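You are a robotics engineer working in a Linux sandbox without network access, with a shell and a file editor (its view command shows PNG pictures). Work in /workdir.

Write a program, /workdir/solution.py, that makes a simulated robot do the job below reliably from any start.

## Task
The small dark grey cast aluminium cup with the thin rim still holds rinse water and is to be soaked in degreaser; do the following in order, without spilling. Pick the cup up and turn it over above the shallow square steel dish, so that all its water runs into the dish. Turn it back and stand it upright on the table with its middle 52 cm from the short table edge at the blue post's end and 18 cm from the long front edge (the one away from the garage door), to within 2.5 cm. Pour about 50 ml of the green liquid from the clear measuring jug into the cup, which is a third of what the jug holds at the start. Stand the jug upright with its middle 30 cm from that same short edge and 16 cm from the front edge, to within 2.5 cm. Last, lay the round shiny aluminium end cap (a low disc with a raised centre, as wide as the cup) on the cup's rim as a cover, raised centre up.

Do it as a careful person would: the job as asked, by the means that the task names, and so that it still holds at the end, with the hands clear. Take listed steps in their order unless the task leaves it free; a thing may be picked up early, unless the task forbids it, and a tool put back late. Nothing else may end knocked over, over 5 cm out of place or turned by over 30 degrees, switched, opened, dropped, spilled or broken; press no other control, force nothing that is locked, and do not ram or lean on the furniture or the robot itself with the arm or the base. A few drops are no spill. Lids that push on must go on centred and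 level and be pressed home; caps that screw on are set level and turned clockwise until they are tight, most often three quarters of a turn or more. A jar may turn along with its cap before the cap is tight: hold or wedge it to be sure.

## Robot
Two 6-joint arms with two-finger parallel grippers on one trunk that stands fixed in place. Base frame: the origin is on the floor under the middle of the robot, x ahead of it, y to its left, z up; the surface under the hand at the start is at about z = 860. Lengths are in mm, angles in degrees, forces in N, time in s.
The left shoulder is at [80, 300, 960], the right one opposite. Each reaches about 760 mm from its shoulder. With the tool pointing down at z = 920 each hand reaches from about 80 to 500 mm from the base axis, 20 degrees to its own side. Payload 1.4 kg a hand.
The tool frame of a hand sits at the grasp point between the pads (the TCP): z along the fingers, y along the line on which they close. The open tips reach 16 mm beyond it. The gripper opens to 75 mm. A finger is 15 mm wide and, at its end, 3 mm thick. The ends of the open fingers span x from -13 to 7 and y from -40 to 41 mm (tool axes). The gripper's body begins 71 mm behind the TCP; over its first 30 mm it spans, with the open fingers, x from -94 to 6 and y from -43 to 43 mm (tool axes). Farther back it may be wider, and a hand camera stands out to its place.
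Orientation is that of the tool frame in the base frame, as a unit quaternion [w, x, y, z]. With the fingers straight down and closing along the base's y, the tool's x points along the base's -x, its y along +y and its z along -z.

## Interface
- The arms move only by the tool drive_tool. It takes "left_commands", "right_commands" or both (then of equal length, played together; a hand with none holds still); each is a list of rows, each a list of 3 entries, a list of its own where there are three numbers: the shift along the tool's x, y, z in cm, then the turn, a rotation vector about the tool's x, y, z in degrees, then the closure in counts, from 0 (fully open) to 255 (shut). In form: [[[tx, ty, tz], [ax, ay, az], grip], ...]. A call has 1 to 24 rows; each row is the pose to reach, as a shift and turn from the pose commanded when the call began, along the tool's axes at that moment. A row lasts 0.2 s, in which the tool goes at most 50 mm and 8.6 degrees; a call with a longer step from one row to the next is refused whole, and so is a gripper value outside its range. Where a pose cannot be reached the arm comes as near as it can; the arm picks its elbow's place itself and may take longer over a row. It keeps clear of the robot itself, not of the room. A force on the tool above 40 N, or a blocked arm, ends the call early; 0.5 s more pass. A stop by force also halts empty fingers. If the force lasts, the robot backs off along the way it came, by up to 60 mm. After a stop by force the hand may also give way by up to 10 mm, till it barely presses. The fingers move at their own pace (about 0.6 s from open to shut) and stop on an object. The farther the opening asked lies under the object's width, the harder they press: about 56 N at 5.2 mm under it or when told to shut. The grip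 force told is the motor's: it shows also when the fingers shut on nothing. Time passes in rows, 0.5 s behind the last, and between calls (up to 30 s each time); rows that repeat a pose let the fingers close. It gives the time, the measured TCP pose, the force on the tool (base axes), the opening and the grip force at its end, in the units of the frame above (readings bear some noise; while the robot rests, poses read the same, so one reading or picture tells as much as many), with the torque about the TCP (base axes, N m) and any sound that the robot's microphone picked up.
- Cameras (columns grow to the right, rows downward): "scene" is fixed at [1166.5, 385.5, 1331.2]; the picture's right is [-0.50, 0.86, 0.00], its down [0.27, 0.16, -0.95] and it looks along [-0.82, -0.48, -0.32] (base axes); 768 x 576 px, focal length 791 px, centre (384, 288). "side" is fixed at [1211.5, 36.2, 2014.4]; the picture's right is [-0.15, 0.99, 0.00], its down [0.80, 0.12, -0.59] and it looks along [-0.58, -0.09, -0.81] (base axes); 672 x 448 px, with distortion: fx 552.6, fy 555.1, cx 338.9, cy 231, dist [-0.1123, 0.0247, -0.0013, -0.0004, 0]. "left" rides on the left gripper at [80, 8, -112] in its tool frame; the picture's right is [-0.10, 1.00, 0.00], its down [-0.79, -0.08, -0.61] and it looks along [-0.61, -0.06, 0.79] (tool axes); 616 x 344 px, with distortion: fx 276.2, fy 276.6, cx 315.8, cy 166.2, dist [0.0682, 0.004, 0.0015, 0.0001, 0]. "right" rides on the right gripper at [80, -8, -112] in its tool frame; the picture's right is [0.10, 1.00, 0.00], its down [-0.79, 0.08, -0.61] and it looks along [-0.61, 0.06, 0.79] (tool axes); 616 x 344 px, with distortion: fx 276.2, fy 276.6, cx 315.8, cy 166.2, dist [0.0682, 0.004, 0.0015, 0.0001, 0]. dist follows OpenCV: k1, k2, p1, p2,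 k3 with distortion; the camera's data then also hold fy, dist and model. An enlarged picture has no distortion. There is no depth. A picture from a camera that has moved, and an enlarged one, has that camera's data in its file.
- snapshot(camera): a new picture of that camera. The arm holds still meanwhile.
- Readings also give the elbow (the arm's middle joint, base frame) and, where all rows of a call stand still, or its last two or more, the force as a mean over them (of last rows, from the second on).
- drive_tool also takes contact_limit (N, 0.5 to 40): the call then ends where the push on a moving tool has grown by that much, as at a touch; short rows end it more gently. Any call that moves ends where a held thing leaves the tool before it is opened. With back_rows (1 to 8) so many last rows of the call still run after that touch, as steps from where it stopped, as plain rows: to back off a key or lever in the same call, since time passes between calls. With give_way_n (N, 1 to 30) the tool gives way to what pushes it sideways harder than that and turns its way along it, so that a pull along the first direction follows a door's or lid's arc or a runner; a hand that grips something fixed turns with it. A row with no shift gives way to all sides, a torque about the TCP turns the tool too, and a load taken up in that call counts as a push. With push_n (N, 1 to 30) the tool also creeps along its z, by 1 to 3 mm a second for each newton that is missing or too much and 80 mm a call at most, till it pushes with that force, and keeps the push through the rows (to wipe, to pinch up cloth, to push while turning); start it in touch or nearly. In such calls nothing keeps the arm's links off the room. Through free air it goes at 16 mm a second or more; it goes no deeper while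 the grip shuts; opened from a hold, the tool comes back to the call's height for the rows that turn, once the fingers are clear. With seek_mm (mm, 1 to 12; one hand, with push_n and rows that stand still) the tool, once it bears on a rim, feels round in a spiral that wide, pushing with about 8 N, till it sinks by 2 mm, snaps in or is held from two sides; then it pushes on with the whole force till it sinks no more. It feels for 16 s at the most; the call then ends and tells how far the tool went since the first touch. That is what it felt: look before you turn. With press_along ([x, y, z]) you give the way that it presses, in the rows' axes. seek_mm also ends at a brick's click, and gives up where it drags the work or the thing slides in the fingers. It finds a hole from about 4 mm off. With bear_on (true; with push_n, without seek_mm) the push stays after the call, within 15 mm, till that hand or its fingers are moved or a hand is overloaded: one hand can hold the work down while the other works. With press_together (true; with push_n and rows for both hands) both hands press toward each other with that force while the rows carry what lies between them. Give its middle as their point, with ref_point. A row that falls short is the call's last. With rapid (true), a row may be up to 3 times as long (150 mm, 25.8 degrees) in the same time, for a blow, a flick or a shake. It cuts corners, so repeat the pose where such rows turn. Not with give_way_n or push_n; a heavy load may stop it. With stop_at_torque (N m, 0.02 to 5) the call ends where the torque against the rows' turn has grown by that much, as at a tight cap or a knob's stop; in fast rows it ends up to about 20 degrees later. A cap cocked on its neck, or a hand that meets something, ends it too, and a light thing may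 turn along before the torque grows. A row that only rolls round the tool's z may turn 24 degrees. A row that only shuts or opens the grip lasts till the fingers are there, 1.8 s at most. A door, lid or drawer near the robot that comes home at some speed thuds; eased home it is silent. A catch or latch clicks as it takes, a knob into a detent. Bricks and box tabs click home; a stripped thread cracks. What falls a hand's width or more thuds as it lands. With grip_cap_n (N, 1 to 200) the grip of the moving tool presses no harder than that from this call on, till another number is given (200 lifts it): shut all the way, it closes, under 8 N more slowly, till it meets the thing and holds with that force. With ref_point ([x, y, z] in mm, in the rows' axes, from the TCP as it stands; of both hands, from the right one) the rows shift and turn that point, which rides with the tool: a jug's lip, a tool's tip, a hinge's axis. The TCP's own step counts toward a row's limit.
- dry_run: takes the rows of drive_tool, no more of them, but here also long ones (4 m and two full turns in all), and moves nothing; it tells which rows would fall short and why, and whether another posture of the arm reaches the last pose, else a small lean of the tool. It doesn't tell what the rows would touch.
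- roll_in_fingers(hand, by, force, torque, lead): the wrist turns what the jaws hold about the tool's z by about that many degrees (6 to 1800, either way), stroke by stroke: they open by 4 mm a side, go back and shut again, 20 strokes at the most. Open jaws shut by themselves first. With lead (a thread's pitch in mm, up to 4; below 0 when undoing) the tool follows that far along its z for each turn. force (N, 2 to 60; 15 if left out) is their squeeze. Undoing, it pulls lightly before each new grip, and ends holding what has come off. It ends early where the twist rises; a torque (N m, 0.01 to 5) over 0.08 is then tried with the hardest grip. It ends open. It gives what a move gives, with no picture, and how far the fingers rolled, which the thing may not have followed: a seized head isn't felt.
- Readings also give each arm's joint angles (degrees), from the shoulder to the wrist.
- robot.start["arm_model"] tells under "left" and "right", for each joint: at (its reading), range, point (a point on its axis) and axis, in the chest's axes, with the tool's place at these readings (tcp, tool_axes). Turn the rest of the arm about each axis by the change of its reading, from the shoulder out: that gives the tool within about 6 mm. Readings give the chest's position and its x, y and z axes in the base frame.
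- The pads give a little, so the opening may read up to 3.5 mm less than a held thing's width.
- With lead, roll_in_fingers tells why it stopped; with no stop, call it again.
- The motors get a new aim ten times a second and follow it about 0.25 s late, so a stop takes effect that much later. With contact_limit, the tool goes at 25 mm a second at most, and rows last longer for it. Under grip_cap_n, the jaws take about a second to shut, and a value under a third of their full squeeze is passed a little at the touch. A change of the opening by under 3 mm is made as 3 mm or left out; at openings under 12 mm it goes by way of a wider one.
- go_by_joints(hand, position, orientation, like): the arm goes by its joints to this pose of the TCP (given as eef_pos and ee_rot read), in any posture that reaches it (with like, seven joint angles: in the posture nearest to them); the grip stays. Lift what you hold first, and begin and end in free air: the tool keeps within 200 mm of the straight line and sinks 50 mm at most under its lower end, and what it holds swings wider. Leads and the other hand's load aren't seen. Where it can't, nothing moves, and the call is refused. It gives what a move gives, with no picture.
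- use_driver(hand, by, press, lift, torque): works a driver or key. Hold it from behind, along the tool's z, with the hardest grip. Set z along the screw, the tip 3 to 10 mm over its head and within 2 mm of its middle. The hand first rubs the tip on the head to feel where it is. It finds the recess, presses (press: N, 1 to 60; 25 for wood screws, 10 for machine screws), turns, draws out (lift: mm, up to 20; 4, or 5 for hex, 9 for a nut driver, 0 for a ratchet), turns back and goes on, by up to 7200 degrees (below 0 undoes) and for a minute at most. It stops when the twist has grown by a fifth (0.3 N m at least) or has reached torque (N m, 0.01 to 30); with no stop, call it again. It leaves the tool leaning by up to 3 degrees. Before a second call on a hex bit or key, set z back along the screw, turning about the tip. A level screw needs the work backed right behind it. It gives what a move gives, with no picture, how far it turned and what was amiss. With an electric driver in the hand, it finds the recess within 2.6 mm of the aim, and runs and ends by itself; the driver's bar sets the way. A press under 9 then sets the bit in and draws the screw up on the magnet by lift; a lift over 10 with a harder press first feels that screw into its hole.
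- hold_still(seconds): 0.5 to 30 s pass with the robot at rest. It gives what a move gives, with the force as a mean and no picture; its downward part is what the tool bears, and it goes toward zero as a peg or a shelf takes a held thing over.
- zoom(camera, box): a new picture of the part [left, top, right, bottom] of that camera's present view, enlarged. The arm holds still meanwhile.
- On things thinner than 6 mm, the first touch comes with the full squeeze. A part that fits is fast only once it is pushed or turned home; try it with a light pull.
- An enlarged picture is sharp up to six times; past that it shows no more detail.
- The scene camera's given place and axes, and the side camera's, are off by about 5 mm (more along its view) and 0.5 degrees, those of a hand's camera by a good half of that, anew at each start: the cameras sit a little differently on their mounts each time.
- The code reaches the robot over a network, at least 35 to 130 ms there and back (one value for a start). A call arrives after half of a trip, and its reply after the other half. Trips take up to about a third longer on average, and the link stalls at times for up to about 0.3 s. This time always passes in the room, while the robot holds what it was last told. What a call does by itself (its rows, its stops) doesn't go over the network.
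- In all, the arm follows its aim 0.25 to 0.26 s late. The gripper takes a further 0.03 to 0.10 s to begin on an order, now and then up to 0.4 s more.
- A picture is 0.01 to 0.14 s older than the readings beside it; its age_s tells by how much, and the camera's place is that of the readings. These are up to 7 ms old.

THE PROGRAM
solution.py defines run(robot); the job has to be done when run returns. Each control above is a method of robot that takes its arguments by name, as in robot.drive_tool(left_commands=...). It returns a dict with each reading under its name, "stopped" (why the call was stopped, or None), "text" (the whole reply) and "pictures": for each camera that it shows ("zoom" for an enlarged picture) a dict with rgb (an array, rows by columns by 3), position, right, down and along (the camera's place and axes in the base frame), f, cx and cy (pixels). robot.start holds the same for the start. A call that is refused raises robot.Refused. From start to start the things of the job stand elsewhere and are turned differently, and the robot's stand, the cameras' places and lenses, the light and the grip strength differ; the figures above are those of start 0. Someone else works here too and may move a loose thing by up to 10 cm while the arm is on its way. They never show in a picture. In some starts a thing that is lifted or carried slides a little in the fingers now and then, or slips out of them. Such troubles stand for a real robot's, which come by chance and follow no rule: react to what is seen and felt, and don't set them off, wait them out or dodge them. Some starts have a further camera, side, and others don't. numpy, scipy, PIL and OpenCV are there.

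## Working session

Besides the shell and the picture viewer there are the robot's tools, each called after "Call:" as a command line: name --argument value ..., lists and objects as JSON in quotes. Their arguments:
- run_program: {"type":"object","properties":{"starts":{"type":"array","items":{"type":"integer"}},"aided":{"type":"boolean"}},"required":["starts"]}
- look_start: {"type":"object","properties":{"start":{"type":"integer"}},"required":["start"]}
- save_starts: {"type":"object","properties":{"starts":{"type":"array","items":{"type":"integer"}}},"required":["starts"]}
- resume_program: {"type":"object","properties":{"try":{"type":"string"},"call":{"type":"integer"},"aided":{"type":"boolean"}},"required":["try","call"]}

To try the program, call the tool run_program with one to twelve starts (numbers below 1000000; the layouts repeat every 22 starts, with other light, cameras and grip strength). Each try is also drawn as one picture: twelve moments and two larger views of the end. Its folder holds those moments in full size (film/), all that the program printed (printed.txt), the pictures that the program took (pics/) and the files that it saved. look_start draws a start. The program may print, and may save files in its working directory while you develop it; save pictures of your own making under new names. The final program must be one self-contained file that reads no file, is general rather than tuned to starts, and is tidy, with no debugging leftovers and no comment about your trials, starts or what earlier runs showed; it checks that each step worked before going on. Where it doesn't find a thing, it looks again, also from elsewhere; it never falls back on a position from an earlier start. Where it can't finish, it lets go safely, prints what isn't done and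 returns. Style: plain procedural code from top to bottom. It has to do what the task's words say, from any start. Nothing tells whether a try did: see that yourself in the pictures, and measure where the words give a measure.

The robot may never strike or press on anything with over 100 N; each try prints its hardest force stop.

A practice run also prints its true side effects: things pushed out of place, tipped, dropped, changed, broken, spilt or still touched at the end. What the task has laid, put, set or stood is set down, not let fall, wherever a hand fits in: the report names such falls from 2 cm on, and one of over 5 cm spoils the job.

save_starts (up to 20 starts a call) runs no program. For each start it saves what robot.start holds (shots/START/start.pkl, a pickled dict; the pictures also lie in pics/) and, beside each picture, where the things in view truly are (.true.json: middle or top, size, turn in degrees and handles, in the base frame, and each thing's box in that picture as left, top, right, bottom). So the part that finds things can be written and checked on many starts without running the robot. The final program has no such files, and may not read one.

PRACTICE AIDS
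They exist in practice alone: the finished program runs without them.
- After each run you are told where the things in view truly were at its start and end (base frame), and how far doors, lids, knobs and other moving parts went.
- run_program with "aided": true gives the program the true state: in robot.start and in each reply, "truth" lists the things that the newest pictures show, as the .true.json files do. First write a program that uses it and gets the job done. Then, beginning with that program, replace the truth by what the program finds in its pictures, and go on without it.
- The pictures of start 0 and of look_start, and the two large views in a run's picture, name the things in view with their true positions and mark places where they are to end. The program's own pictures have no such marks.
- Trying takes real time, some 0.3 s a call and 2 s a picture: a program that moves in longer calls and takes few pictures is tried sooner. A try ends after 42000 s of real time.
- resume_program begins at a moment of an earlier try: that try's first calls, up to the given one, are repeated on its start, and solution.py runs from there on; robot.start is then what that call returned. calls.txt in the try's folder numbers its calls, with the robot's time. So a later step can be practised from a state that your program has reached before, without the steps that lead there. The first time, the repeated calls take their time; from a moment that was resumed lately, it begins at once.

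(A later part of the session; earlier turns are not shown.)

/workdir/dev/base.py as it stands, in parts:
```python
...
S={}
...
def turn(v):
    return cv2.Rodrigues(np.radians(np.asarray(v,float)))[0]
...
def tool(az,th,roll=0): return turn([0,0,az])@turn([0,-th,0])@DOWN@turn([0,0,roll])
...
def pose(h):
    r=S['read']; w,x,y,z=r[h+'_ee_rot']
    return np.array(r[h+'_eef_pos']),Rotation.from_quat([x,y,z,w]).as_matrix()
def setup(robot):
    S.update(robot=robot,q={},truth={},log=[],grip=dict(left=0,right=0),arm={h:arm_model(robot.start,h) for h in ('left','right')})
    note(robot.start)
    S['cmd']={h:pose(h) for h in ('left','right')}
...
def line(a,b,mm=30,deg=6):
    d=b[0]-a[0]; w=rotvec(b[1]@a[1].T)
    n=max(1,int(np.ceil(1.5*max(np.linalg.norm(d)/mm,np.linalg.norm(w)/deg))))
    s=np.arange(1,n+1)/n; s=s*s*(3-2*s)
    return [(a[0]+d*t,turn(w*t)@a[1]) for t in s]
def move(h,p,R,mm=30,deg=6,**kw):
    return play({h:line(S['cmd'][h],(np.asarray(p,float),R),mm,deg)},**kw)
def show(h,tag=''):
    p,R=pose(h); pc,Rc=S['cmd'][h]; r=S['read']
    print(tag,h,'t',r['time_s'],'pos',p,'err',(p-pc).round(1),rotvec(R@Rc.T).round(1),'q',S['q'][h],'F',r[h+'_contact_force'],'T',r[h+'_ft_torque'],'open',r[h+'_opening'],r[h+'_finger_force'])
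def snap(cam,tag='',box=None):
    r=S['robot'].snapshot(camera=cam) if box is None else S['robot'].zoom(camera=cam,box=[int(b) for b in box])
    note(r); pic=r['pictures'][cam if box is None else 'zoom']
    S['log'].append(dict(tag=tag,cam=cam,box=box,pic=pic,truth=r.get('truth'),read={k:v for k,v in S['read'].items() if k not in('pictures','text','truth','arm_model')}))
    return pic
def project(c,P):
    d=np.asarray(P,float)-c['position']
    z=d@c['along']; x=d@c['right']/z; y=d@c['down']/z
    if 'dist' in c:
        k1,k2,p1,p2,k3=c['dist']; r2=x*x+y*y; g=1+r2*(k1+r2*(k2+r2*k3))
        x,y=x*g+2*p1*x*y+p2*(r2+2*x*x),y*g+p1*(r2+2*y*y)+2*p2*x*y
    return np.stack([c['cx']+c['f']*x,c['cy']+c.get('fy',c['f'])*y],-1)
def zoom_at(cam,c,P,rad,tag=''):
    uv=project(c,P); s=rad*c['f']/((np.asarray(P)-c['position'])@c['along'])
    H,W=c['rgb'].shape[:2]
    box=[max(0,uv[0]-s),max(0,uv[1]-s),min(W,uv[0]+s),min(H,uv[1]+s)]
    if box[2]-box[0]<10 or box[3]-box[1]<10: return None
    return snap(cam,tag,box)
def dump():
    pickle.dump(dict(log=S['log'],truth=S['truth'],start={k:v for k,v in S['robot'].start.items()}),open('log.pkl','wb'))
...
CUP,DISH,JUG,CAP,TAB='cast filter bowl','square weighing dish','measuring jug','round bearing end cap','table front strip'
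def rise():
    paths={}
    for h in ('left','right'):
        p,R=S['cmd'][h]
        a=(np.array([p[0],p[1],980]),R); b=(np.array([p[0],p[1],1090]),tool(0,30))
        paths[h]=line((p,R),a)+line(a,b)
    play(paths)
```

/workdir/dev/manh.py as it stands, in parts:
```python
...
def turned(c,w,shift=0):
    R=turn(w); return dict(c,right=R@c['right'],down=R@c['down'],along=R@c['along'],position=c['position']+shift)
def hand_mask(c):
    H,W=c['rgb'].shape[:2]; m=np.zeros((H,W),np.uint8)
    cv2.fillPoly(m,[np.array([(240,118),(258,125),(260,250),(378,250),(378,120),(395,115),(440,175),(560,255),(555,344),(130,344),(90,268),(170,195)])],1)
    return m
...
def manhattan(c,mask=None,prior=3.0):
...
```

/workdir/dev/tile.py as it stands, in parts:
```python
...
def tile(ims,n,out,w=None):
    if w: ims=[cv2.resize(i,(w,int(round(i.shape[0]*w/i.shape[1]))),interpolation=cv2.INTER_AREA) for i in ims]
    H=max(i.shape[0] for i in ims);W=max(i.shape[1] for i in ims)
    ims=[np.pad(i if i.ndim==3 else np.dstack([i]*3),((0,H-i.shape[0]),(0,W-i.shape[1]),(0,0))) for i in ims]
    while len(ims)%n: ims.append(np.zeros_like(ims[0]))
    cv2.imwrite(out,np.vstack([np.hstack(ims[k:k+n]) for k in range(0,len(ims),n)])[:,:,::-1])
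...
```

View /tmp/a.png

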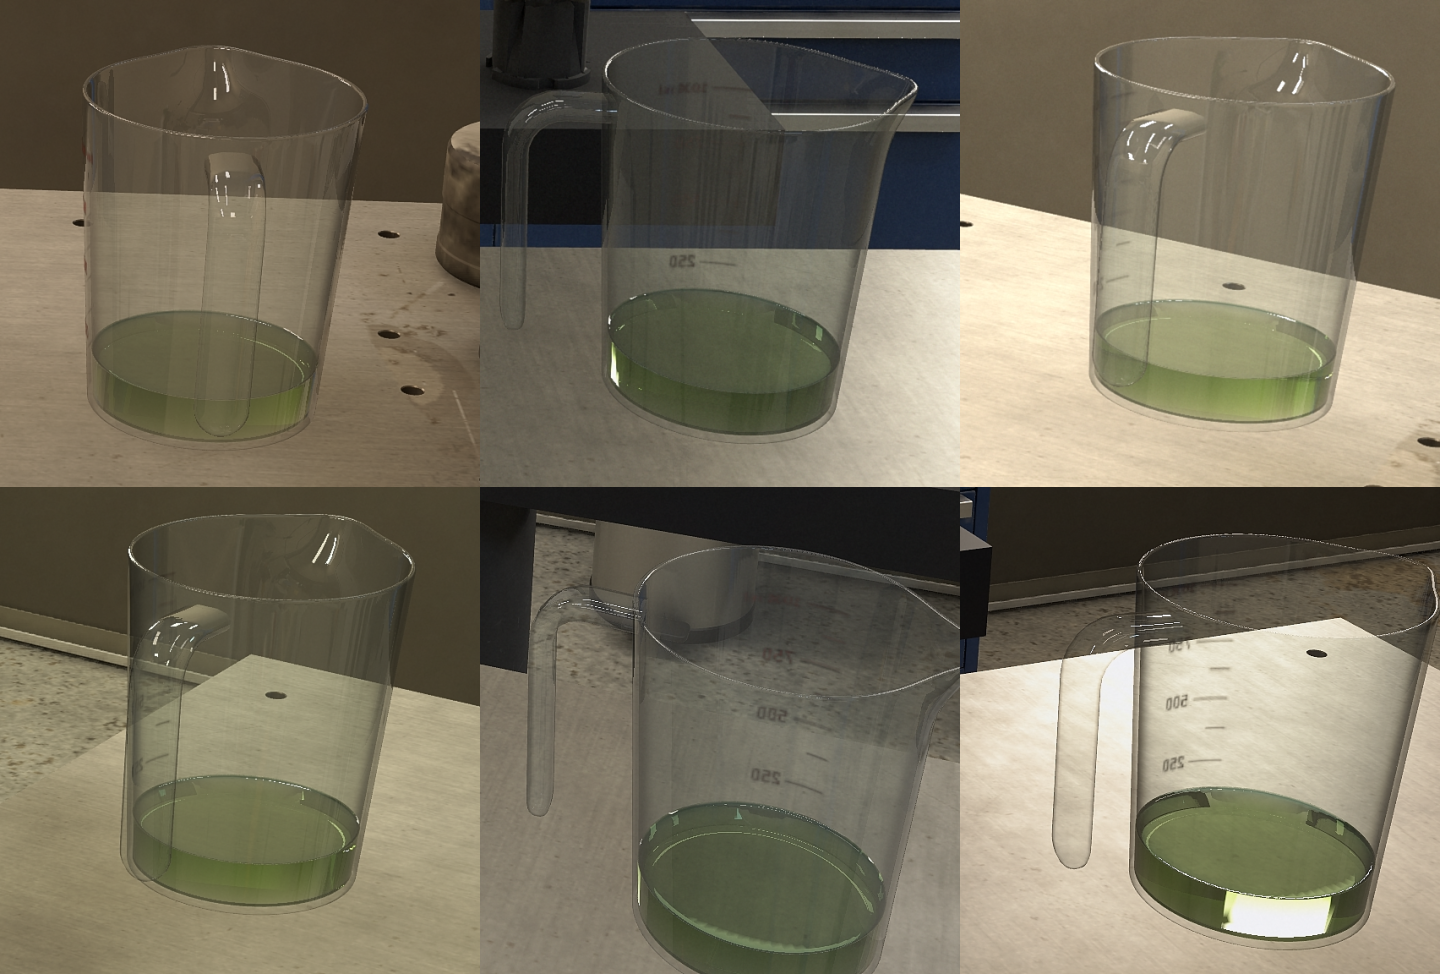

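```bash
cd /workdir; cat > dev/vis0.py <<'E'
from manh import *
def edge_field(rgb,blur,eps=0.006):
    img=cv2.GaussianBlur(np.log(rgb.astype(np.float32)+30),(0,0),blur)
    gx,gy=cv2.Sobel(img,-1,1,0)/8*blur,cv2.Sobel(img,-1,0,1)/8*blur
    a,b=(gx*gx-gy*gy).mean(2),2*(gx*gy).mean(2)
    m=np.sqrt(np.hypot(a,b))+1e-9
    s=m/(m+2*eps)*m*m/(m*m+eps*eps/4)
    return np.dstack([a/m**2,b/m**2,s]).astype(np.float32)
def support(c,P,T,blur):
    key=('f',blur)
    if key not in c:
        f=edge_field(c['rgb'],blur); f[...,:2]*=f[...,2:]; c[key]=f
    uv=project(c,P); t=project(c,P+T)-uv; t/=np.linalg.norm(t,axis=-1,keepdims=True)+1e-9
    uv=(uv-0.5).astype(np.float32).reshape(-1,P.shape[-2],2)
    f=cv2.remap(c[key],uv[...,0],uv[...,1],cv2.INTER_LINEAR).reshape(P.shape)
    cs=-(f[...,0]*(t[...,0]**2-t[...,1]**2)+2*f[...,1]*t[...,0]*t[...,1])/(f[...,2]+1e-6)
    return f[...,2]*(np.maximum(cs,0)**4-0.19)/0.81
def ring(eye,r,z,a0=-180,a1=180,n=36):
    a=np.arctan2(eye[1],eye[0])+np.radians(np.linspace(a0,a1,n,endpoint=False)+(a1-a0)/n/2)
    return np.c_[r*np.cos(a),r*np.sin(a),z+0*a,-np.sin(a),np.cos(a),0*a]
def bar(p,q,n):
    p,q=np.array(p,float),np.array(q,float)
    return np.c_[np.linspace(p,q,n),np.tile((q-p)/np.linalg.norm(q-p),(n,1))]
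def flanks(eye,r0,z0,r1,z1,n=10):
    k=(r1-r0)/(z1-z0); d=np.arccos(np.clip((r0+k*(eye[2]-z0))/np.hypot(eye[0],eye[1]),-1,1)); out=[]
    for a in np.arctan2(eye[1],eye[0])+np.array([d,-d]):
        out.append(bar([r0*np.cos(a),r0*np.sin(a),z0],[r1*np.cos(a),r1*np.sin(a),z1],n))
    return np.vstack(out)
def cem(score,x0,sd,n=300,it=10,seed=0):
    rng=np.random.default_rng(seed); m=np.array(x0,float); C=np.diag(np.array(sd,float)**2); best=(-9,m)
    for k in range(it):
        X=rng.multivariate_normal(m,C,n); X[0]=best[1]; s=score(X,k/(it-1),m); o=np.argsort(-s)[:max(12,n//12)]
        best=(s[o[0]],X[o[0]]); D=X[o]-X[o[:4]].mean(0); m=X[o[:4]].mean(0); C=0.2*C+0.8*D.T@D/len(o)
    return best[1],best[0]
def draw(c,L,scale=1):
    im=cv2.resize(c['rgb'],None,fx=scale,fy=scale)
    for u,v in project(c,L[:,:3])*scale:
        if abs(u)<1e4 and abs(v)<1e4: cv2.circle(im,(int(u),int(v)),1,(255,0,0),-1)
    return im
def load(s,run='005'):
    D=pickle.load(open(f'/workdir/runs/{run}_start{s}/log.pkl','rb')); w=None
    for l in D['log']:
        c=l['pic']
        if l['cam'] in('left','right'):
            if l['box'] is None: w,sd,*_=manhattan(c,hand_mask(c)); l['sd']=sd
            l['w']=w; l['c']=turned(c,w)
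        else: l['c']=c
    return D
def foot(D,n):
    p=np.array(D['truth'][n]['centre']); p[2]=860
    if n==JUG: p[1]+=15
    return p
E
cat > dev/geo2.py <<'E'
from vis0 import *
DS={s:load(s) for s in (0,2,3,6,11,16,18)}
pickle.dump(DS,open('/tmp/ds.pkl','wb'))
def cup(eye): return np.vstack([ring(eye,31,54.7),ring(eye,28,55),flanks(eye,31,12,31,54,16)])
ims=[]
for s,D in DS.items():
    for l in D['log']:
        if l['tag']=='zcast':
            c=l['c']; p0=foot(D,CUP)
            def score(X,t,m):
                L=cup(c['position']-m); return support(c,X[:,None]+L[:,:3],L[:,3:],3 if t<0.4 else 1.2).mean(1)
            p,sc=cem(score,p0,[7,7,6],1500,14)
            S['read']=l['read']; R=pose('right')[1]
            print(s,'cam err',(p0-p).round(1),round(sc,2),'w',l['w'].round(1),'tool',(R.T@l['w']).round(1))
            if s in(0,2,3):
                e=c['position']-p; L=np.vstack([cup(e),ring(e,24,0,-80,80,20),ring(e,31,9,-80,80,20)]); L[:,:3]+=p; ims.append(draw(c,L)[:,100:500])
tile(ims,3,'/tmp/a.png')
for s,D in DS.items():
  for h in('left','right'):
    o=[]
    for l in D['log']:
        if l['cam']==h and l['box'] is None and l['tag']!='grip':
            S['read']=l['read']; R=pose(h)[1]; o.append(' '.join('%4.1f'%v for v in R.T@l['w']))
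    print(s,h[0],' | '.join(o))
E
cd dev; python3 geo2.py
```

```text
0 cam err [-0.7 -6.1 -3.8] 0.73 w [-3.6  0.5  1.3] tool [ 0.9  1.9 -3.3]
0 cam err [-0.9 -6.5 -2.9] 0.7 w [-3.7  0.7  1.3] tool [ 0.9  2.1 -3.3]
2 cam err [ 0.4  8.6 -0.9] 0.76 w [-1.  -2.  -0.8] tool [ 1.9 -0.9 -1.2]
2 cam err [-0.   7.9 -0.4] 0.72 w [-1.1 -2.  -0.4] tool [ 1.7 -0.8 -1.4]
3 cam err [-0.6  3.8 -3.8] 0.73 w [ 2.3  3.  -2.5] tool [-0.2  1.3  4.3]
3 cam err [-4.4  7.9 -7.7] 0.66 w [ 2.8  1.9 -4.3] tool [1.3 0.1 5.3]
6 cam err [-6.5 -0.3 -5.9] 0.75 w [ 1.5 -0.7  0.3] tool [-0.8 -1.3  0.6]
6 cam err [-10.4  -2.3  -4.8] 0.67 w [ 1.4 -0.6  0.1] tool [-0.7 -1.2  0.7]
11 cam err [ 8.7 -2.9 -5.4] 0.81 w [-1.1  0.4  1.8] tool [-1.   0.8 -1.8]
11 cam err [ 6.  -5.5 -4.1] 0.69 w [-1.2  0.5  2. ] tool [-1.   0.9 -1.9]
16 cam err [-1.5  4.  -6.7] 0.81 w [-0.3  2.  -1.4] tool [0.9 2.  1.1]
16 cam err [-4.   3.8 -5.9] 0.68 w [-0.2  2.  -1.6] tool [1.  2.  1.3]
18 cam err [-4.9  3.1 -1.6] 0.74 w [-2.4 -0.8 -1.4] tool [ 2.5  0.9 -1. ]
18 cam err [-7.4  0.3 -1.1] 0.64 w [-2.4 -0.7 -1.2] tool [ 2.4  1.  -1. ]
0 l  0.8 -2.0 -0.1 |  1.0 -2.0 -0.3 |  0.5 -2.0  0.0 |  0.4 -2.1  0.3 |  1.1 -2.3 -0.2 |  1.6 -1.0 -0.5 |  1.6 -1.1 -0.3
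0 r  0.8  1.6 -2.9 |  0.8  1.4 -2.8 |  1.6  1.7 -3.0 |  1.3  2.0 -3.2 |  0.8  1.5 -3.3 |  0.9  1.9 -3.3 |  0.9  2.1 -3.3 |  0.7  1.6 -3.2 |  0.8  1.7 -3.3
2 l  1.1 -1.1  1.8 |  1.2 -1.2  1.6 |  1.0 -1.1  1.7 |  1.0 -0.9  1.9 |  1.4 -1.2  1.6 |  1.3 -0.4  1.9 |  1.2 -0.2  1.9
2 r  1.6 -1.2 -1.3 |  1.8 -1.4 -1.4 |  1.9 -1.3 -1.2 |  1.9 -0.9 -1.3 |  1.7 -1.3 -1.2 |  1.9 -0.9 -1.2 |  1.7 -0.8 -1.4 |  1.8 -0.8 -1.1 |  1.2 -1.0 -1.5
3 l  1.2  0.1 -2.1 |  1.7  0.6 -1.9 |  0.9  0.4 -2.1 |  0.8  0.8 -1.4 |  1.9  0.2 -2.0 |  1.1  0.7 -1.2 |  1.0  0.7 -1.3
3 r -0.4  0.7  4.8 | -0.8  0.6  4.7 | -0.2  0.6  5.0 |  0.2  0.9  4.7 | -0.4  0.7  4.6 | -0.2  1.3  4.3 |  1.3  0.1  5.3 | -0.1  1.2  4.6 | -0.4  1.1  4.3
6 l -1.3  1.0  0.9 | -1.5  0.9  0.9 | -2.2  1.3  1.0 | -1.8  1.3  1.2 | -0.8  1.2  0.9 | -1.2  1.5  0.8 | -1.0  1.4  0.9
6 r -1.2 -1.7  1.1 | -1.2 -1.6  1.0 | -0.8 -1.6  1.2 | -0.9 -1.5  1.0 | -1.1 -1.6  0.9 | -0.8 -1.3  0.6 | -0.7 -1.2  0.7 | -1.1 -1.4  0.6 | -1.1 -1.7  0.4
11 l -0.4 -1.8 -0.0 | -0.8 -2.2 -0.4 | -1.2 -1.9 -0.4 | -1.1 -1.9 -0.2 | -0.6 -2.2 -0.4 |  0.1 -1.9 -0.9 |  0.1 -1.9 -0.6
11 r -1.3  0.9 -1.5 | -1.7  0.6 -1.6 | -1.0  0.7 -1.4 | -0.9  0.9 -1.6 | -1.5  0.5 -1.7 | -1.0  0.8 -1.8 | -1.0  0.9 -1.9 | -1.3  0.9 -1.7 | -1.2  0.9 -1.6
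16 l  2.3  3.5 -2.9 |  2.6  3.2 -2.6 |  2.3  3.1 -2.7 |  2.1  3.1 -2.4 |  2.7  3.5 -2.8 |  1.5  3.9 -1.5 |  1.6  3.9 -1.6
16 r  0.4  2.0  1.0 |  0.7  1.8  1.1 |  1.1  2.0  1.2 |  1.0  2.0  1.3 |  0.5  1.8  1.0 |  0.9  2.0  1.1 |  1.0  2.0  1.3 |  0.7  2.1  1.1 |  1.3  1.0  1.4
18 l  0.9 -1.2 -0.1 |  0.9 -1.6  0.1 |  0.3 -1.3 -0.0 |  0.3 -1.0  0.3 |  1.5 -1.6  0.0 |  1.0 -1.0  0.2 |  1.0 -0.8  0.2
18 r  2.1  0.6 -0.8 |  2.7  0.5 -1.4 |  2.5  0.3 -0.9 |  2.4  0.8 -1.1 |  3.6 -0.5  0.2 |  2.5  0.9 -1.0 |  2.4  1.0 -1.0 |  2.1  0.8 -1.2 |  3.8  0.3 -0.1
```

View /tmp/a.png

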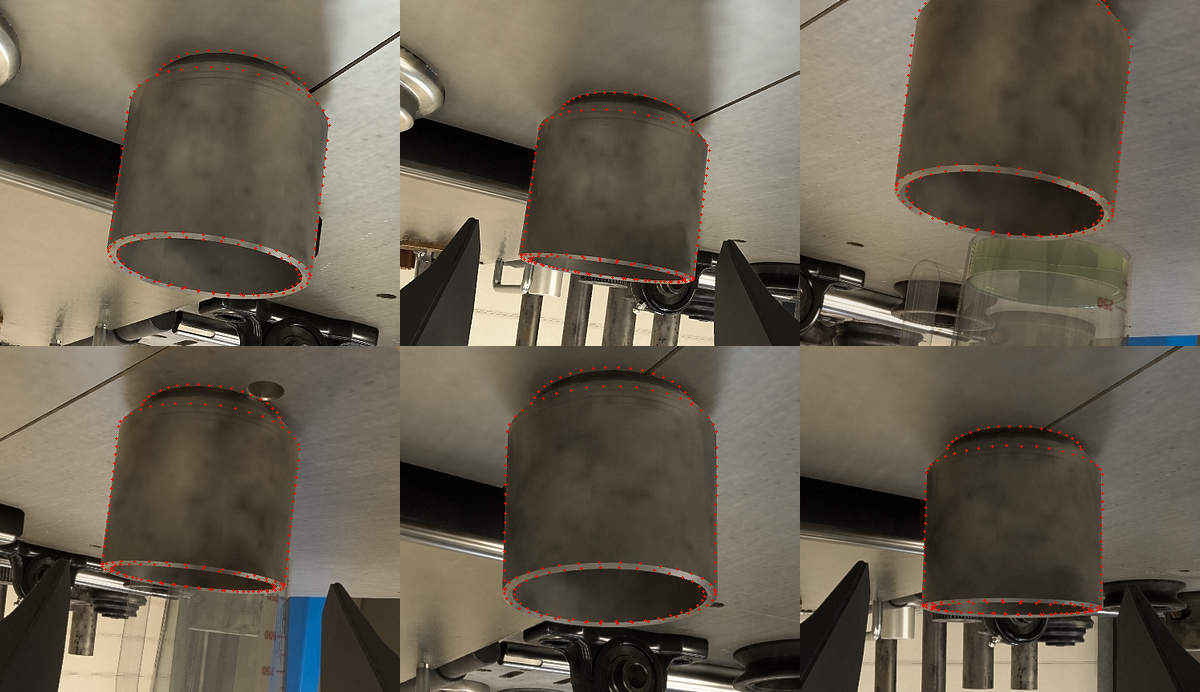

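```bash
cd /workdir
cat > dev/e3.py <<'E'
def run(robot):
    setup(robot)
    try:
        rise()
        c=robot.start['pictures']['scene']
        p=np.array([430,-300,1060.]); d=p-c['position']; az=np.degrees(np.arctan2(d[1],d[0]))-90
        move('right',p,tool(az,80)); show('right')
        snap('right','r'); zoom_at('scene',c,p+[-60,0,20],110,'side')
        move('right',p,tool(az,80,-90)); show('right')
        snap('right','r'); zoom_at('scene',c,p+[-60,0,20],110,'top')
    finally: dump()
E
cat dev/base.py dev/e3.py > solution.py
```

```text
(no output)
```

Call:
run_program --starts '[2]'

```text
start 2: the program ran to its end; ended at 12 s after 7 calls; force stops 0; side effects: none; picture: runs/006_start2/film.png
truly, at the start (base frame, mm): cast filter bowl middle [459.0, 46.0, 888.0], turned -15.0 degrees; square weighing dish middle [452.0, -201.0, 866.0], turned 3.0 degrees; table front strip top [525.0, -270.0, 860.0], turned -90.0 degrees; measuring jug middle [628.0, 225.0, 932.0], turned -90.0 degrees; round bearing end cap middle [611.0, -160.0, 868.0], turned -121.0 degrees; dark v-belt sheave middle [804.0, 302.0, 872.0], turned -90.0 degrees; split coupling cover middle [810.0, 426.0, 892.0], turned -90.0 degrees; steel spur gear middle [725.0, -405.0, 874.0], turned -90.0 degrees; set-screw shaft collar middle [700.0, -480.0, 867.0], turned -90.0 degrees; bearing inner ring middle [821.0, 163.0, 892.0], turned to 0.0 degrees (shut 0.0, open 360.0); black pillow block bearing middle [823.0, 163.0, 893.0], turned -90.0 degrees
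truly, at the end (base frame, mm): cast filter bowl middle [459.0, 46.0, 888.0], turned -15.0 degrees; square weighing dish middle [452.0, -201.0, 866.0], turned 3.0 degrees; table front strip top [525.0, -270.0, 860.0], turned -90.0 degrees; measuring jug middle [628.0, 225.0, 932.0], turned -90.0 degrees; round bearing end cap middle [611.0, -160.0, 868.0], turned -121.0 degrees; steel spur gear middle [725.0, -405.0, 874.0], turned -90.0 degrees; set-screw shaft collar middle [700.0, -480.0, 867.0], turned -90.0 degrees; scrubbing brush middle [815.0, -415.0, 877.0], turned -8.0 degrees
truly, parts that move: bearing inner ring turns from 0 (shut) to 360 (open) degrees: 0 at the start, 0 to 0 on the way, 0 at the end
 right t 6.4 pos [ 429.1 -300.7 1062.9] err [-0.9 -0.7  2.9] [-0.1 -0.2 -0.2] q [ -8.4 -27.6 141.9 -13.8  70.4  -3.7] F [0.6, 1.2, 2.4] T [-0.03, 0.11, -0.08] open 75.1 0.0
 right t 11.7 pos [ 430.5 -301.6 1063.1] err [ 0.5 -1.6  3.1] [ 0.3 -0.2 -0.3] q [  2.5 -29.1 153.  -24.   81.1 -91.3] F [-0.6, -0.1, 3.5] T [0.02, 0.1, -0.08] open 75.1 0.1
```

```bash
cd /workdir; cat > dev/geo3.py <<'E'
from vis0 import *
D=load(2,'006'); L=D['log']; ims=[]
for i,(ax,val) in ((1,(1,-37.5)),(3,(0,6))):
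    S['read']=L[i]['read']; p,R=pose('right'); R=turn(L[i-1]['w'])@R; c=L[i]['c']
    U,Z=np.meshgrid(np.arange(-110,110,0.33),np.arange(-150,40,0.33),indexing='ij')
    P=np.dstack([U,0*U+val,Z]) if ax==1 else np.dstack([0*U+val,U,Z])
    uv=project(c,P@R.T+p).astype(np.float32)
    im=cv2.remap(c['rgb'],uv[...,0],uv[...,1],cv2.INTER_LINEAR); im=(255*(im/255)**0.55).astype(np.uint8)
    for u in range(-100,101,20): cv2.line(im,(0,int((u+110)/0.33)),(999,int((u+110)/0.33)),(255,0,0) if u==0 else (0,160,255),1); cv2.putText(im,str(u),(0,int((u+110)/0.33)),0,0.4,(255,0,0))
    for z in range(-140,41,20): cv2.line(im,(int((z+150)/0.33),0),(int((z+150)/0.33),999),(255,0,0) if z==0 else (0,160,255),1); cv2.putText(im,str(z),(int((z+150)/0.33),12),0,0.4,(255,0,0))
    ims.append(im)
tile(ims,2,'/tmp/a.png')
E
cd dev; python3 geo3.py
```

```text
(no output)
```

View /tmp/a.png

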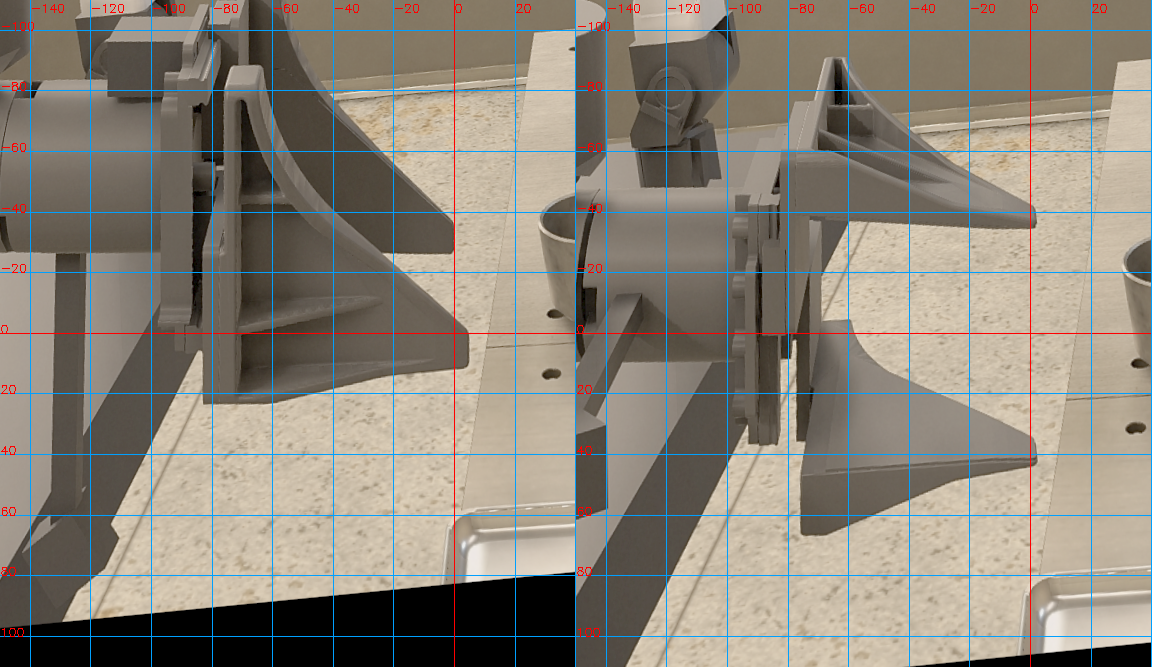

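```bash
cd /workdir
cat > dev/geo4.py <<'E'
from vis0 import *
from scipy.optimize import minimize
DS=pickle.load(open('/tmp/ds.pkl','rb'))
def curve(P):
    T=np.gradient(P,axis=0); return np.c_[P,T/np.linalg.norm(T,axis=1)[:,None]]
G=dict(rim=60,sp=11.5,sw=22,dip=0,r0=51.5,r1=57.5,rb=51,hx=95,hx0=95,a=5.5,b=11,bend=24,hz=131,hlow=36,lev=25,rl=50.5,zb=4,rlb=49)
def jug(eye,g):
    f=np.linspace(-180,180,60,endpoint=False); bump=np.exp(-(f/g['sw'])**2); r=g['rim']+g['sp']*bump
    rim=curve(np.c_[r*np.cos(np.radians(f)),r*np.sin(np.radians(f)),144.5-g['dip']*bump])
    a=np.radians(np.linspace(10,90,6)); B=g['bend']
    C=curve(np.vstack([np.c_[np.linspace(-g['hx0'],-g['hx'],12),np.zeros(12),np.linspace(g['hlow'],g['hz']-B,12)],np.c_[-g['hx']+B-B*np.cos(a),0*a,g['hz']-B+B*np.sin(a)],[[-64,0,g['hz']]]]))
    n=np.cross(C[:,3:],C[:,:3]-eye); e1=np.cross(C[:,3:],[0,1,0]); u,v=(n*e1).sum(1)[:,None]*g['a'],n[:,1:2]*g['b']
    off=np.c_[(u*g['a']*e1+v*g['b']*np.array([0,1,0]))/np.hypot(u,v),np.zeros((len(C),3))]
    return np.vstack([rim,flanks(eye,g['r0'],5,g['r1'],105,14),ring(eye,g['rb'],0.5,-80,80,16),C+off,C-off,ring(eye,g['rl'],g['lev'],n=30),ring(eye,g['rlb'],g['zb'],-75,75,14)])
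def place(L,p,R): return np.c_[L[:,:3]@R.T+p,L[:,3:]@R.T]
R0=turn([0,0,90]); V=[]
for s,D in DS.items():
    for l in D['log']:
        if l['tag']=='jug': V.append([s,l['cam'],l['c'],foot(D,JUG),foot(D,JUG)])
for rnd,blur in enumerate((2.5,1.5,1.0)):
    for v in V:
        c=v[2]
        def score(X,t,m):
            L=place(jug(R0.T@(c['position']-m),G),0,R0); return support(c,X[:,None]+L[:,:3],L[:,3:],(5 if rnd==0 else 2.5) if t<0.4 else blur).mean(1)
        v[3],sc=cem(score,v[3],[9,9,7] if rnd==0 else [2,2,2],800 if rnd==0 else 250,12); v[5:]=[sc]
    def tot(g):
        out=[]
        for v in V:
            L=place(jug(R0.T@(v[2]['position']-v[3]),g),v[3],R0); out.append(support(v[2],L[None,:,:3],L[:,3:],blur).mean())
        return np.mean(out)
    for rep in range(2):
      for k in G:
        if k=='hlow': continue
        ds=np.linspace(-3,3,25)*(2 if k in('sw','bend','hz') else 1)/(1+rnd)
        G[k]=round(G[k]+ds[np.argmax([tot(dict(G,**{k:G[k]+d})) for d in ds])],2)
    print({k:float(v) for k,v in G.items()},round(tot(G),3))
print([(v[0],v[1],(v[3]-v[4]).round().tolist(),round(float(v[5]),2)) for v in V])
for v in V:
    ls=np.arange(18,32,0.1); sc=[]
    for lv in ls:
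        L=place(ring(R0.T@(v[2]['position']-v[3]),G['rl'],lv,n=60),v[3],R0); sc.append(support(v[2],L[None,:,:3],L[:,3:],1.0).mean())
    print(v[0],v[1],round(ls[np.argmax(sc)],1),end='; ')
tile([draw(v[2],place(jug(R0.T@(v[2]['position']-v[3]),G),v[3],R0))[:,60:660] for v in (V[0],V[4],V[3])],3,'/tmp/a.png',500)
E
cd dev; time python3 geo4.py
```

```text
{'rim': 60.0, 'sp': 11.0, 'sw': 21.0, 'dip': -0.75, 'r0': 51.0, 'r1': 57.75, 'rb': 50.5, 'hx': 96.5, 'hx0': 94.25, 'a': 6.0, 'b': 11.0, 'bend': 20.0, 'hz': 133.0, 'hlow': 36.0, 'lev': 24.5, 'rl': 49.75, 'zb': 4.0, 'rlb': 49.0} 0.574
{'rim': 60.0, 'sp': 10.62, 'sw': 20.5, 'dip': -0.75, 'r0': 51.0, 'r1': 57.75, 'rb': 50.5, 'hx': 96.74, 'hx0': 93.76, 'a': 5.75, 'b': 11.0, 'bend': 20.0, 'hz': 133.0, 'hlow': 36.0, 'lev': 24.25, 'rl': 49.75, 'zb': 3.63, 'rlb': 48.62} 0.547
{'rim': 60.0, 'sp': 9.29, 'sw': 19.34, 'dip': -1.0, 'r0': 50.92, 'r1': 57.75, 'rb': 50.58, 'hx': 96.82, 'hx0': 93.68, 'a': 5.58, 'b': 11.08, 'bend': 20.0, 'hz': 133.0, 'hlow': 36.0, 'lev': 24.08, 'rl': 49.75, 'zb': 3.63, 'rlb': 48.62} 0.498
[(0, 'scene', [-2.0, -2.0, 2.0], 0.53), (0, 'side', [-12.0, 7.0, -11.0], 0.48), (2, 'scene', [-11.0, -2.0, -9.0], 0.54), (2, 'side', [-2.0, -1.0, -10.0], 0.45), (3, 'scene', [-13.0, -7.0, -3.0], 0.57), (3, 'side', [-15.0, -6.0, -15.0], 0.36), (6, 'scene', [6.0, -7.0, 5.0], 0.57), (6, 'side', [1.0, 0.0, -2.0], 0.47), (11, 'scene', [-2.0, 2.0, 2.0], 0.59), (11, 'side', [1.0, -3.0, -9.0], 0.48), (16, 'scene', [-2.0, 5.0, -10.0], 0.45), (16, 'side', [-16.0, 10.0, -15.0], 0.42), (18, 'scene', [4.0, -5.0, -4.0], 0.57), (18, 'side', [-1.0, -4.0, -5.0], 0.43)]
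0 scene 24.0; 0 side 27.3; 2 scene 24.0; 2 side 27.5; 3 scene 23.9; 3 side 25.3; 6 scene 24.1; 6 side 24.0; 11 scene 24.1; 11 side 23.5; 16 scene 23.8; 16 side 23.9; 18 scene 23.8; 18 side 25.3; 
real	0m24.274s
user	0m23.931s
sys	0m0.601s
```

View /tmp/a.png

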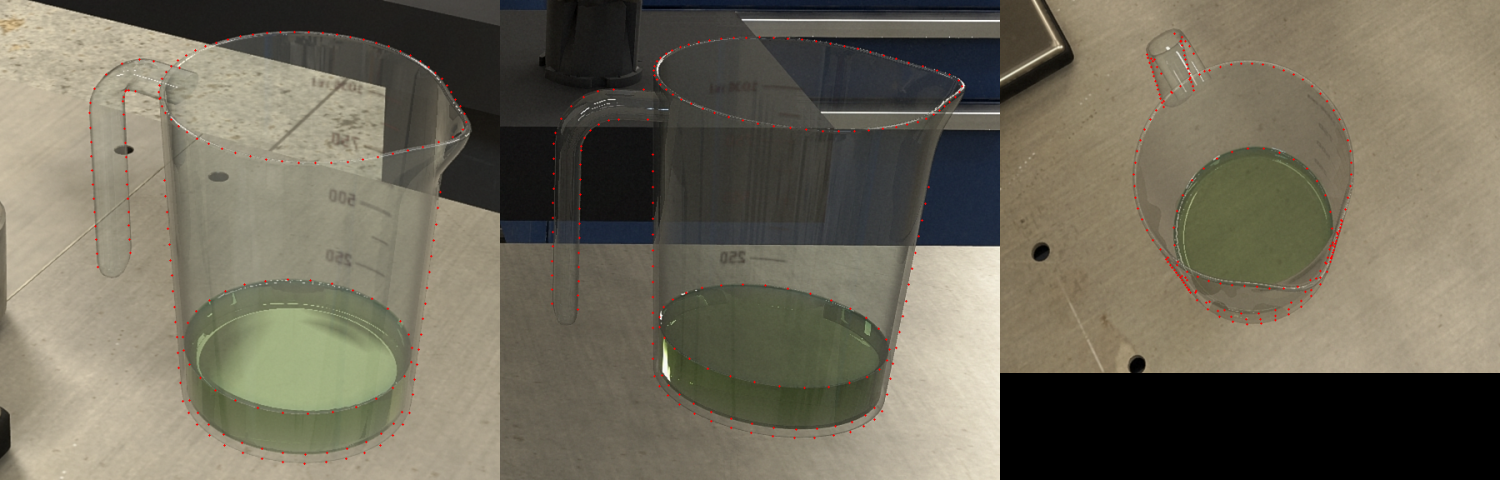

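```bash
cd /workdir; cat > dev/geo5.py <<'E'
from vis0 import *
DS=pickle.load(open('/tmp/ds.pkl','rb'))
G=dict(z0=1,z1=3.5,rb=22,zb=7,rt=21,zt=14.5,rn=21.5,zn=13)
def cap(eye,g):
    return np.vstack([ring(eye,31,g['z0'],-88,88,28),ring(eye,30.8,g['z1'],90,115,4),ring(eye,30.8,g['z1'],-115,-90,4),ring(eye,g['rb'],g['zb'],-85,85,18),ring(eye,g['rt'],g['zt'],100,260,18),flanks(eye,g['rb'],g['zb']+1,g['rb'],12,3),ring(eye,g['rn'],g['zn'],-85,85,10)])
V=[]
for s,D in DS.items():
    L=D['log']; 
    for i,l in enumerate(L):
        if l['tag']=='zroun': V.append([s,l['c'],foot(D,CAP),foot(D,CAP)])
for rnd,blur in enumerate((2,1.2,1.0)):
    for v in V:
        c=v[1]
        def score(X,t,m):
            L=cap(c['position']-m,G); return support(c,X[:,None]+L[:,:3],L[:,3:],3 if t<0.4 and rnd==0 else blur).mean(1)
        v[2],sc=cem(score,v[2],[7,7,5] if rnd==0 else [2,2,2],1500 if rnd==0 else 300,12); v[4:]=[sc]
    def tot(g):
        out=[]
        for v in V:
            L=cap(v[1]['position']-v[2],g); out.append(support(v[1],(L[:,:3]+v[2])[None],L[:,3:],blur).mean())
        return np.mean(out)
    for rep in range(2):
      for k in G:
        if k=='z0': continue
        ds=np.linspace(-2,2,21)/(1+rnd)
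        G[k]=round(G[k]+ds[np.argmax([tot(dict(G,**{k:G[k]+d})) for d in ds])],2)
    print({k:float(v) for k,v in G.items()},round(tot(G),3))
print([(v[0],(v[3]-v[2]).round().tolist(),round(float(v[4]),2)) for v in V])
ims=[]
for v in (V[0],V[3],V[9]):
    L=cap(v[1]['position']-v[2],G); L[:,:3]+=v[2]; u,w=(project(v[1],v[2]+[0,0,6])*2).astype(int); ims.append(draw(v[1],L,2)[max(0,w-160):w+160,u-240:u+240])
# fingers
F=dict(x0=6,t0=4,x1=9,t1=9,x2=-6,x3=-36,g=37.5)
def tips(f):
    o=[]
    for s in(-1,1):
        g=f['g']
        o+=[bar([f['x0'],s*(g+f['t0']),14],[f['x1'],s*(g+f['t1']),-12],10),bar([f['x2'],s*g,14],[f['x3'],s*g,-22],10),bar([f['x0']-1.5,s*g,16],[f['x2']+1,s*g,16],4),bar([f['x0'],s*(g+1),16],[f['x0'],s*(g+3),16],3)]
    return np.vstack(o)
W=[]
for s,D in DS.items():
    for h in('left','right'):
        cs=[]
        for l in D['log']:
            if l['cam']==h and l['tag']=='survey':
                S['read']=l['read']; p,R=pose(h); c=l['pic']
                cs.append(dict(c,position=R.T@(c['position']-p),right=R.T@c['right'],down=R.T@c['down'],along=R.T@c['along']))
        c=dict(cs[0]); c['rgb']=np.median([k['rgb'] for k in cs],axis=0).astype(np.uint8); W.append([s,h,c,np.zeros(3)])
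for rnd in range(4):
    L=tips(F)
    for w in W:
        w[3],sc=cem(lambda X,t,m:support(w[2],X[:,None]+L[:,:3],L[:,3:],1.5 if t<.4 else 0.8).mean(1),w[3],[2,2,2],300,10); w[4:]=[sc]
    mean=np.mean([w[3] for w in W],0)
    def tot(f):
        L=tips(f); return np.mean([support(w[2],(L[:,:3]+w[3])[None],L[:,3:],0.8).mean() for w in W])
    for k in F:
        if k=='g': continue
        ds=np.linspace(-3,3,25)/(1+rnd); F[k]=round(F[k]+ds[np.argmax([tot(dict(F,**{k:F[k]+d})) for d in ds])],2)
    print({k:float(v) for k,v in F.items()},round(tot(F),3),mean.round(1))
print([(w[0],w[1][0],w[3].round(1).tolist(),round(float(w[4]),2)) for w in W])
for w in W[:2]:
    L=tips(F); L[:,:3]+=w[3]; ims.append(draw(w[2],L,2.4)[250:570,520:1000])
tile(ims,3,'/tmp/a.png')
E
cd dev; time python3 geo5.py
```

```text
{'z0': 1.0, 'z1': 3.7, 'rb': 22.6, 'zb': 8.2, 'rt': 20.8, 'zt': 14.5, 'rn': 20.7, 'zn': 12.8} 0.643
{'z0': 1.0, 'z1': 4.3, 'rb': 22.6, 'zb': 8.2, 'rt': 20.7, 'zt': 14.8, 'rn': 20.8, 'zn': 12.8} 0.639
{'z0': 1.0, 'z1': 4.3, 'rb': 22.6, 'zb': 8.13, 'rt': 20.7, 'zt': 14.93, 'rn': 21.0, 'zn': 12.94} 0.634
[(0, [-1.0, -3.0, -4.0], 0.69), (0, [-1.0, -3.0, -3.0], 0.66), (2, [3.0, 8.0, -1.0], 0.65), (2, [1.0, 5.0, -2.0], 0.64), (3, [1.0, 8.0, -5.0], 0.65), (3, [-1.0, 6.0, -4.0], 0.66), (6, [-7.0, 1.0, -8.0], 0.65), (6, [-7.0, -0.0, -9.0], 0.63), (11, [8.0, -4.0, -7.0], 0.63), (11, [6.0, -6.0, -6.0], 0.62), (16, [-1.0, 8.0, -8.0], 0.65), (16, [-0.0, 10.0, -12.0], 0.57), (18, [-7.0, 3.0, -1.0], 0.59), (18, [-10.0, 10.0, -2.0], 0.56)]
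{'x0': 7.0, 't0': 4.0, 'x1': 8.0, 't1': 8.75, 'x2': -7.0, 'x3': -33.0, 'g': 37.5} 0.687 [-3.3 -1.1 -4.2]
{'x0': 7.0, 't0': 3.88, 'x1': 7.5, 't1': 8.5, 'x2': -5.5, 'x3': -31.62, 'g': 37.5} 0.744 [-3.4 -1.1 -1.6]
{'x0': 7.0, 't0': 3.63, 'x1': 7.08, 't1': 8.33, 'x2': -4.5, 'x3': -31.62, 'g': 37.5} 0.775 [-3.2 -1.1 -0.3]
{'x0': 7.0, 't0': 3.38, 'x1': 7.08, 't1': 8.08, 'x2': -4.38, 'x3': -31.62, 'g': 37.5} 0.788 [-2.9 -1.1  0.1]
[(0, 'l', [-1.9, -0.1, 0.5], 0.81), (0, 'r', [-5.4, -1.0, 5.5], 0.82), (2, 'l', [-3.4, -1.4, 4.1], 0.79), (2, 'r', [0.1, -2.0, -2.8], 0.8), (3, 'l', [-3.1, -1.3, 3.2], 0.79), (3, 'r', [-0.8, -1.4, -3.7], 0.82), (6, 'l', [-0.2, 0.4, -2.4], 0.79), (6, 'r', [-9.4, -3.5, 0.8], 0.81), (11, 'l', [-2.2, 1.1, 2.8], 0.78), (11, 'r', [-1.6, -0.2, -5.8], 0.78), (16, 'l', [0.3, 2.5, -1.1], 0.68), (16, 'r', [-5.9, -3.9, -2.8], 0.73), (18, 'l', [-2.9, -0.1, -1.7], 0.79), (18, 'r', [-4.1, -4.2, 4.8], 0.81)]
real	0m10.921s
user	0m10.811s
sys	0m0.424s
```

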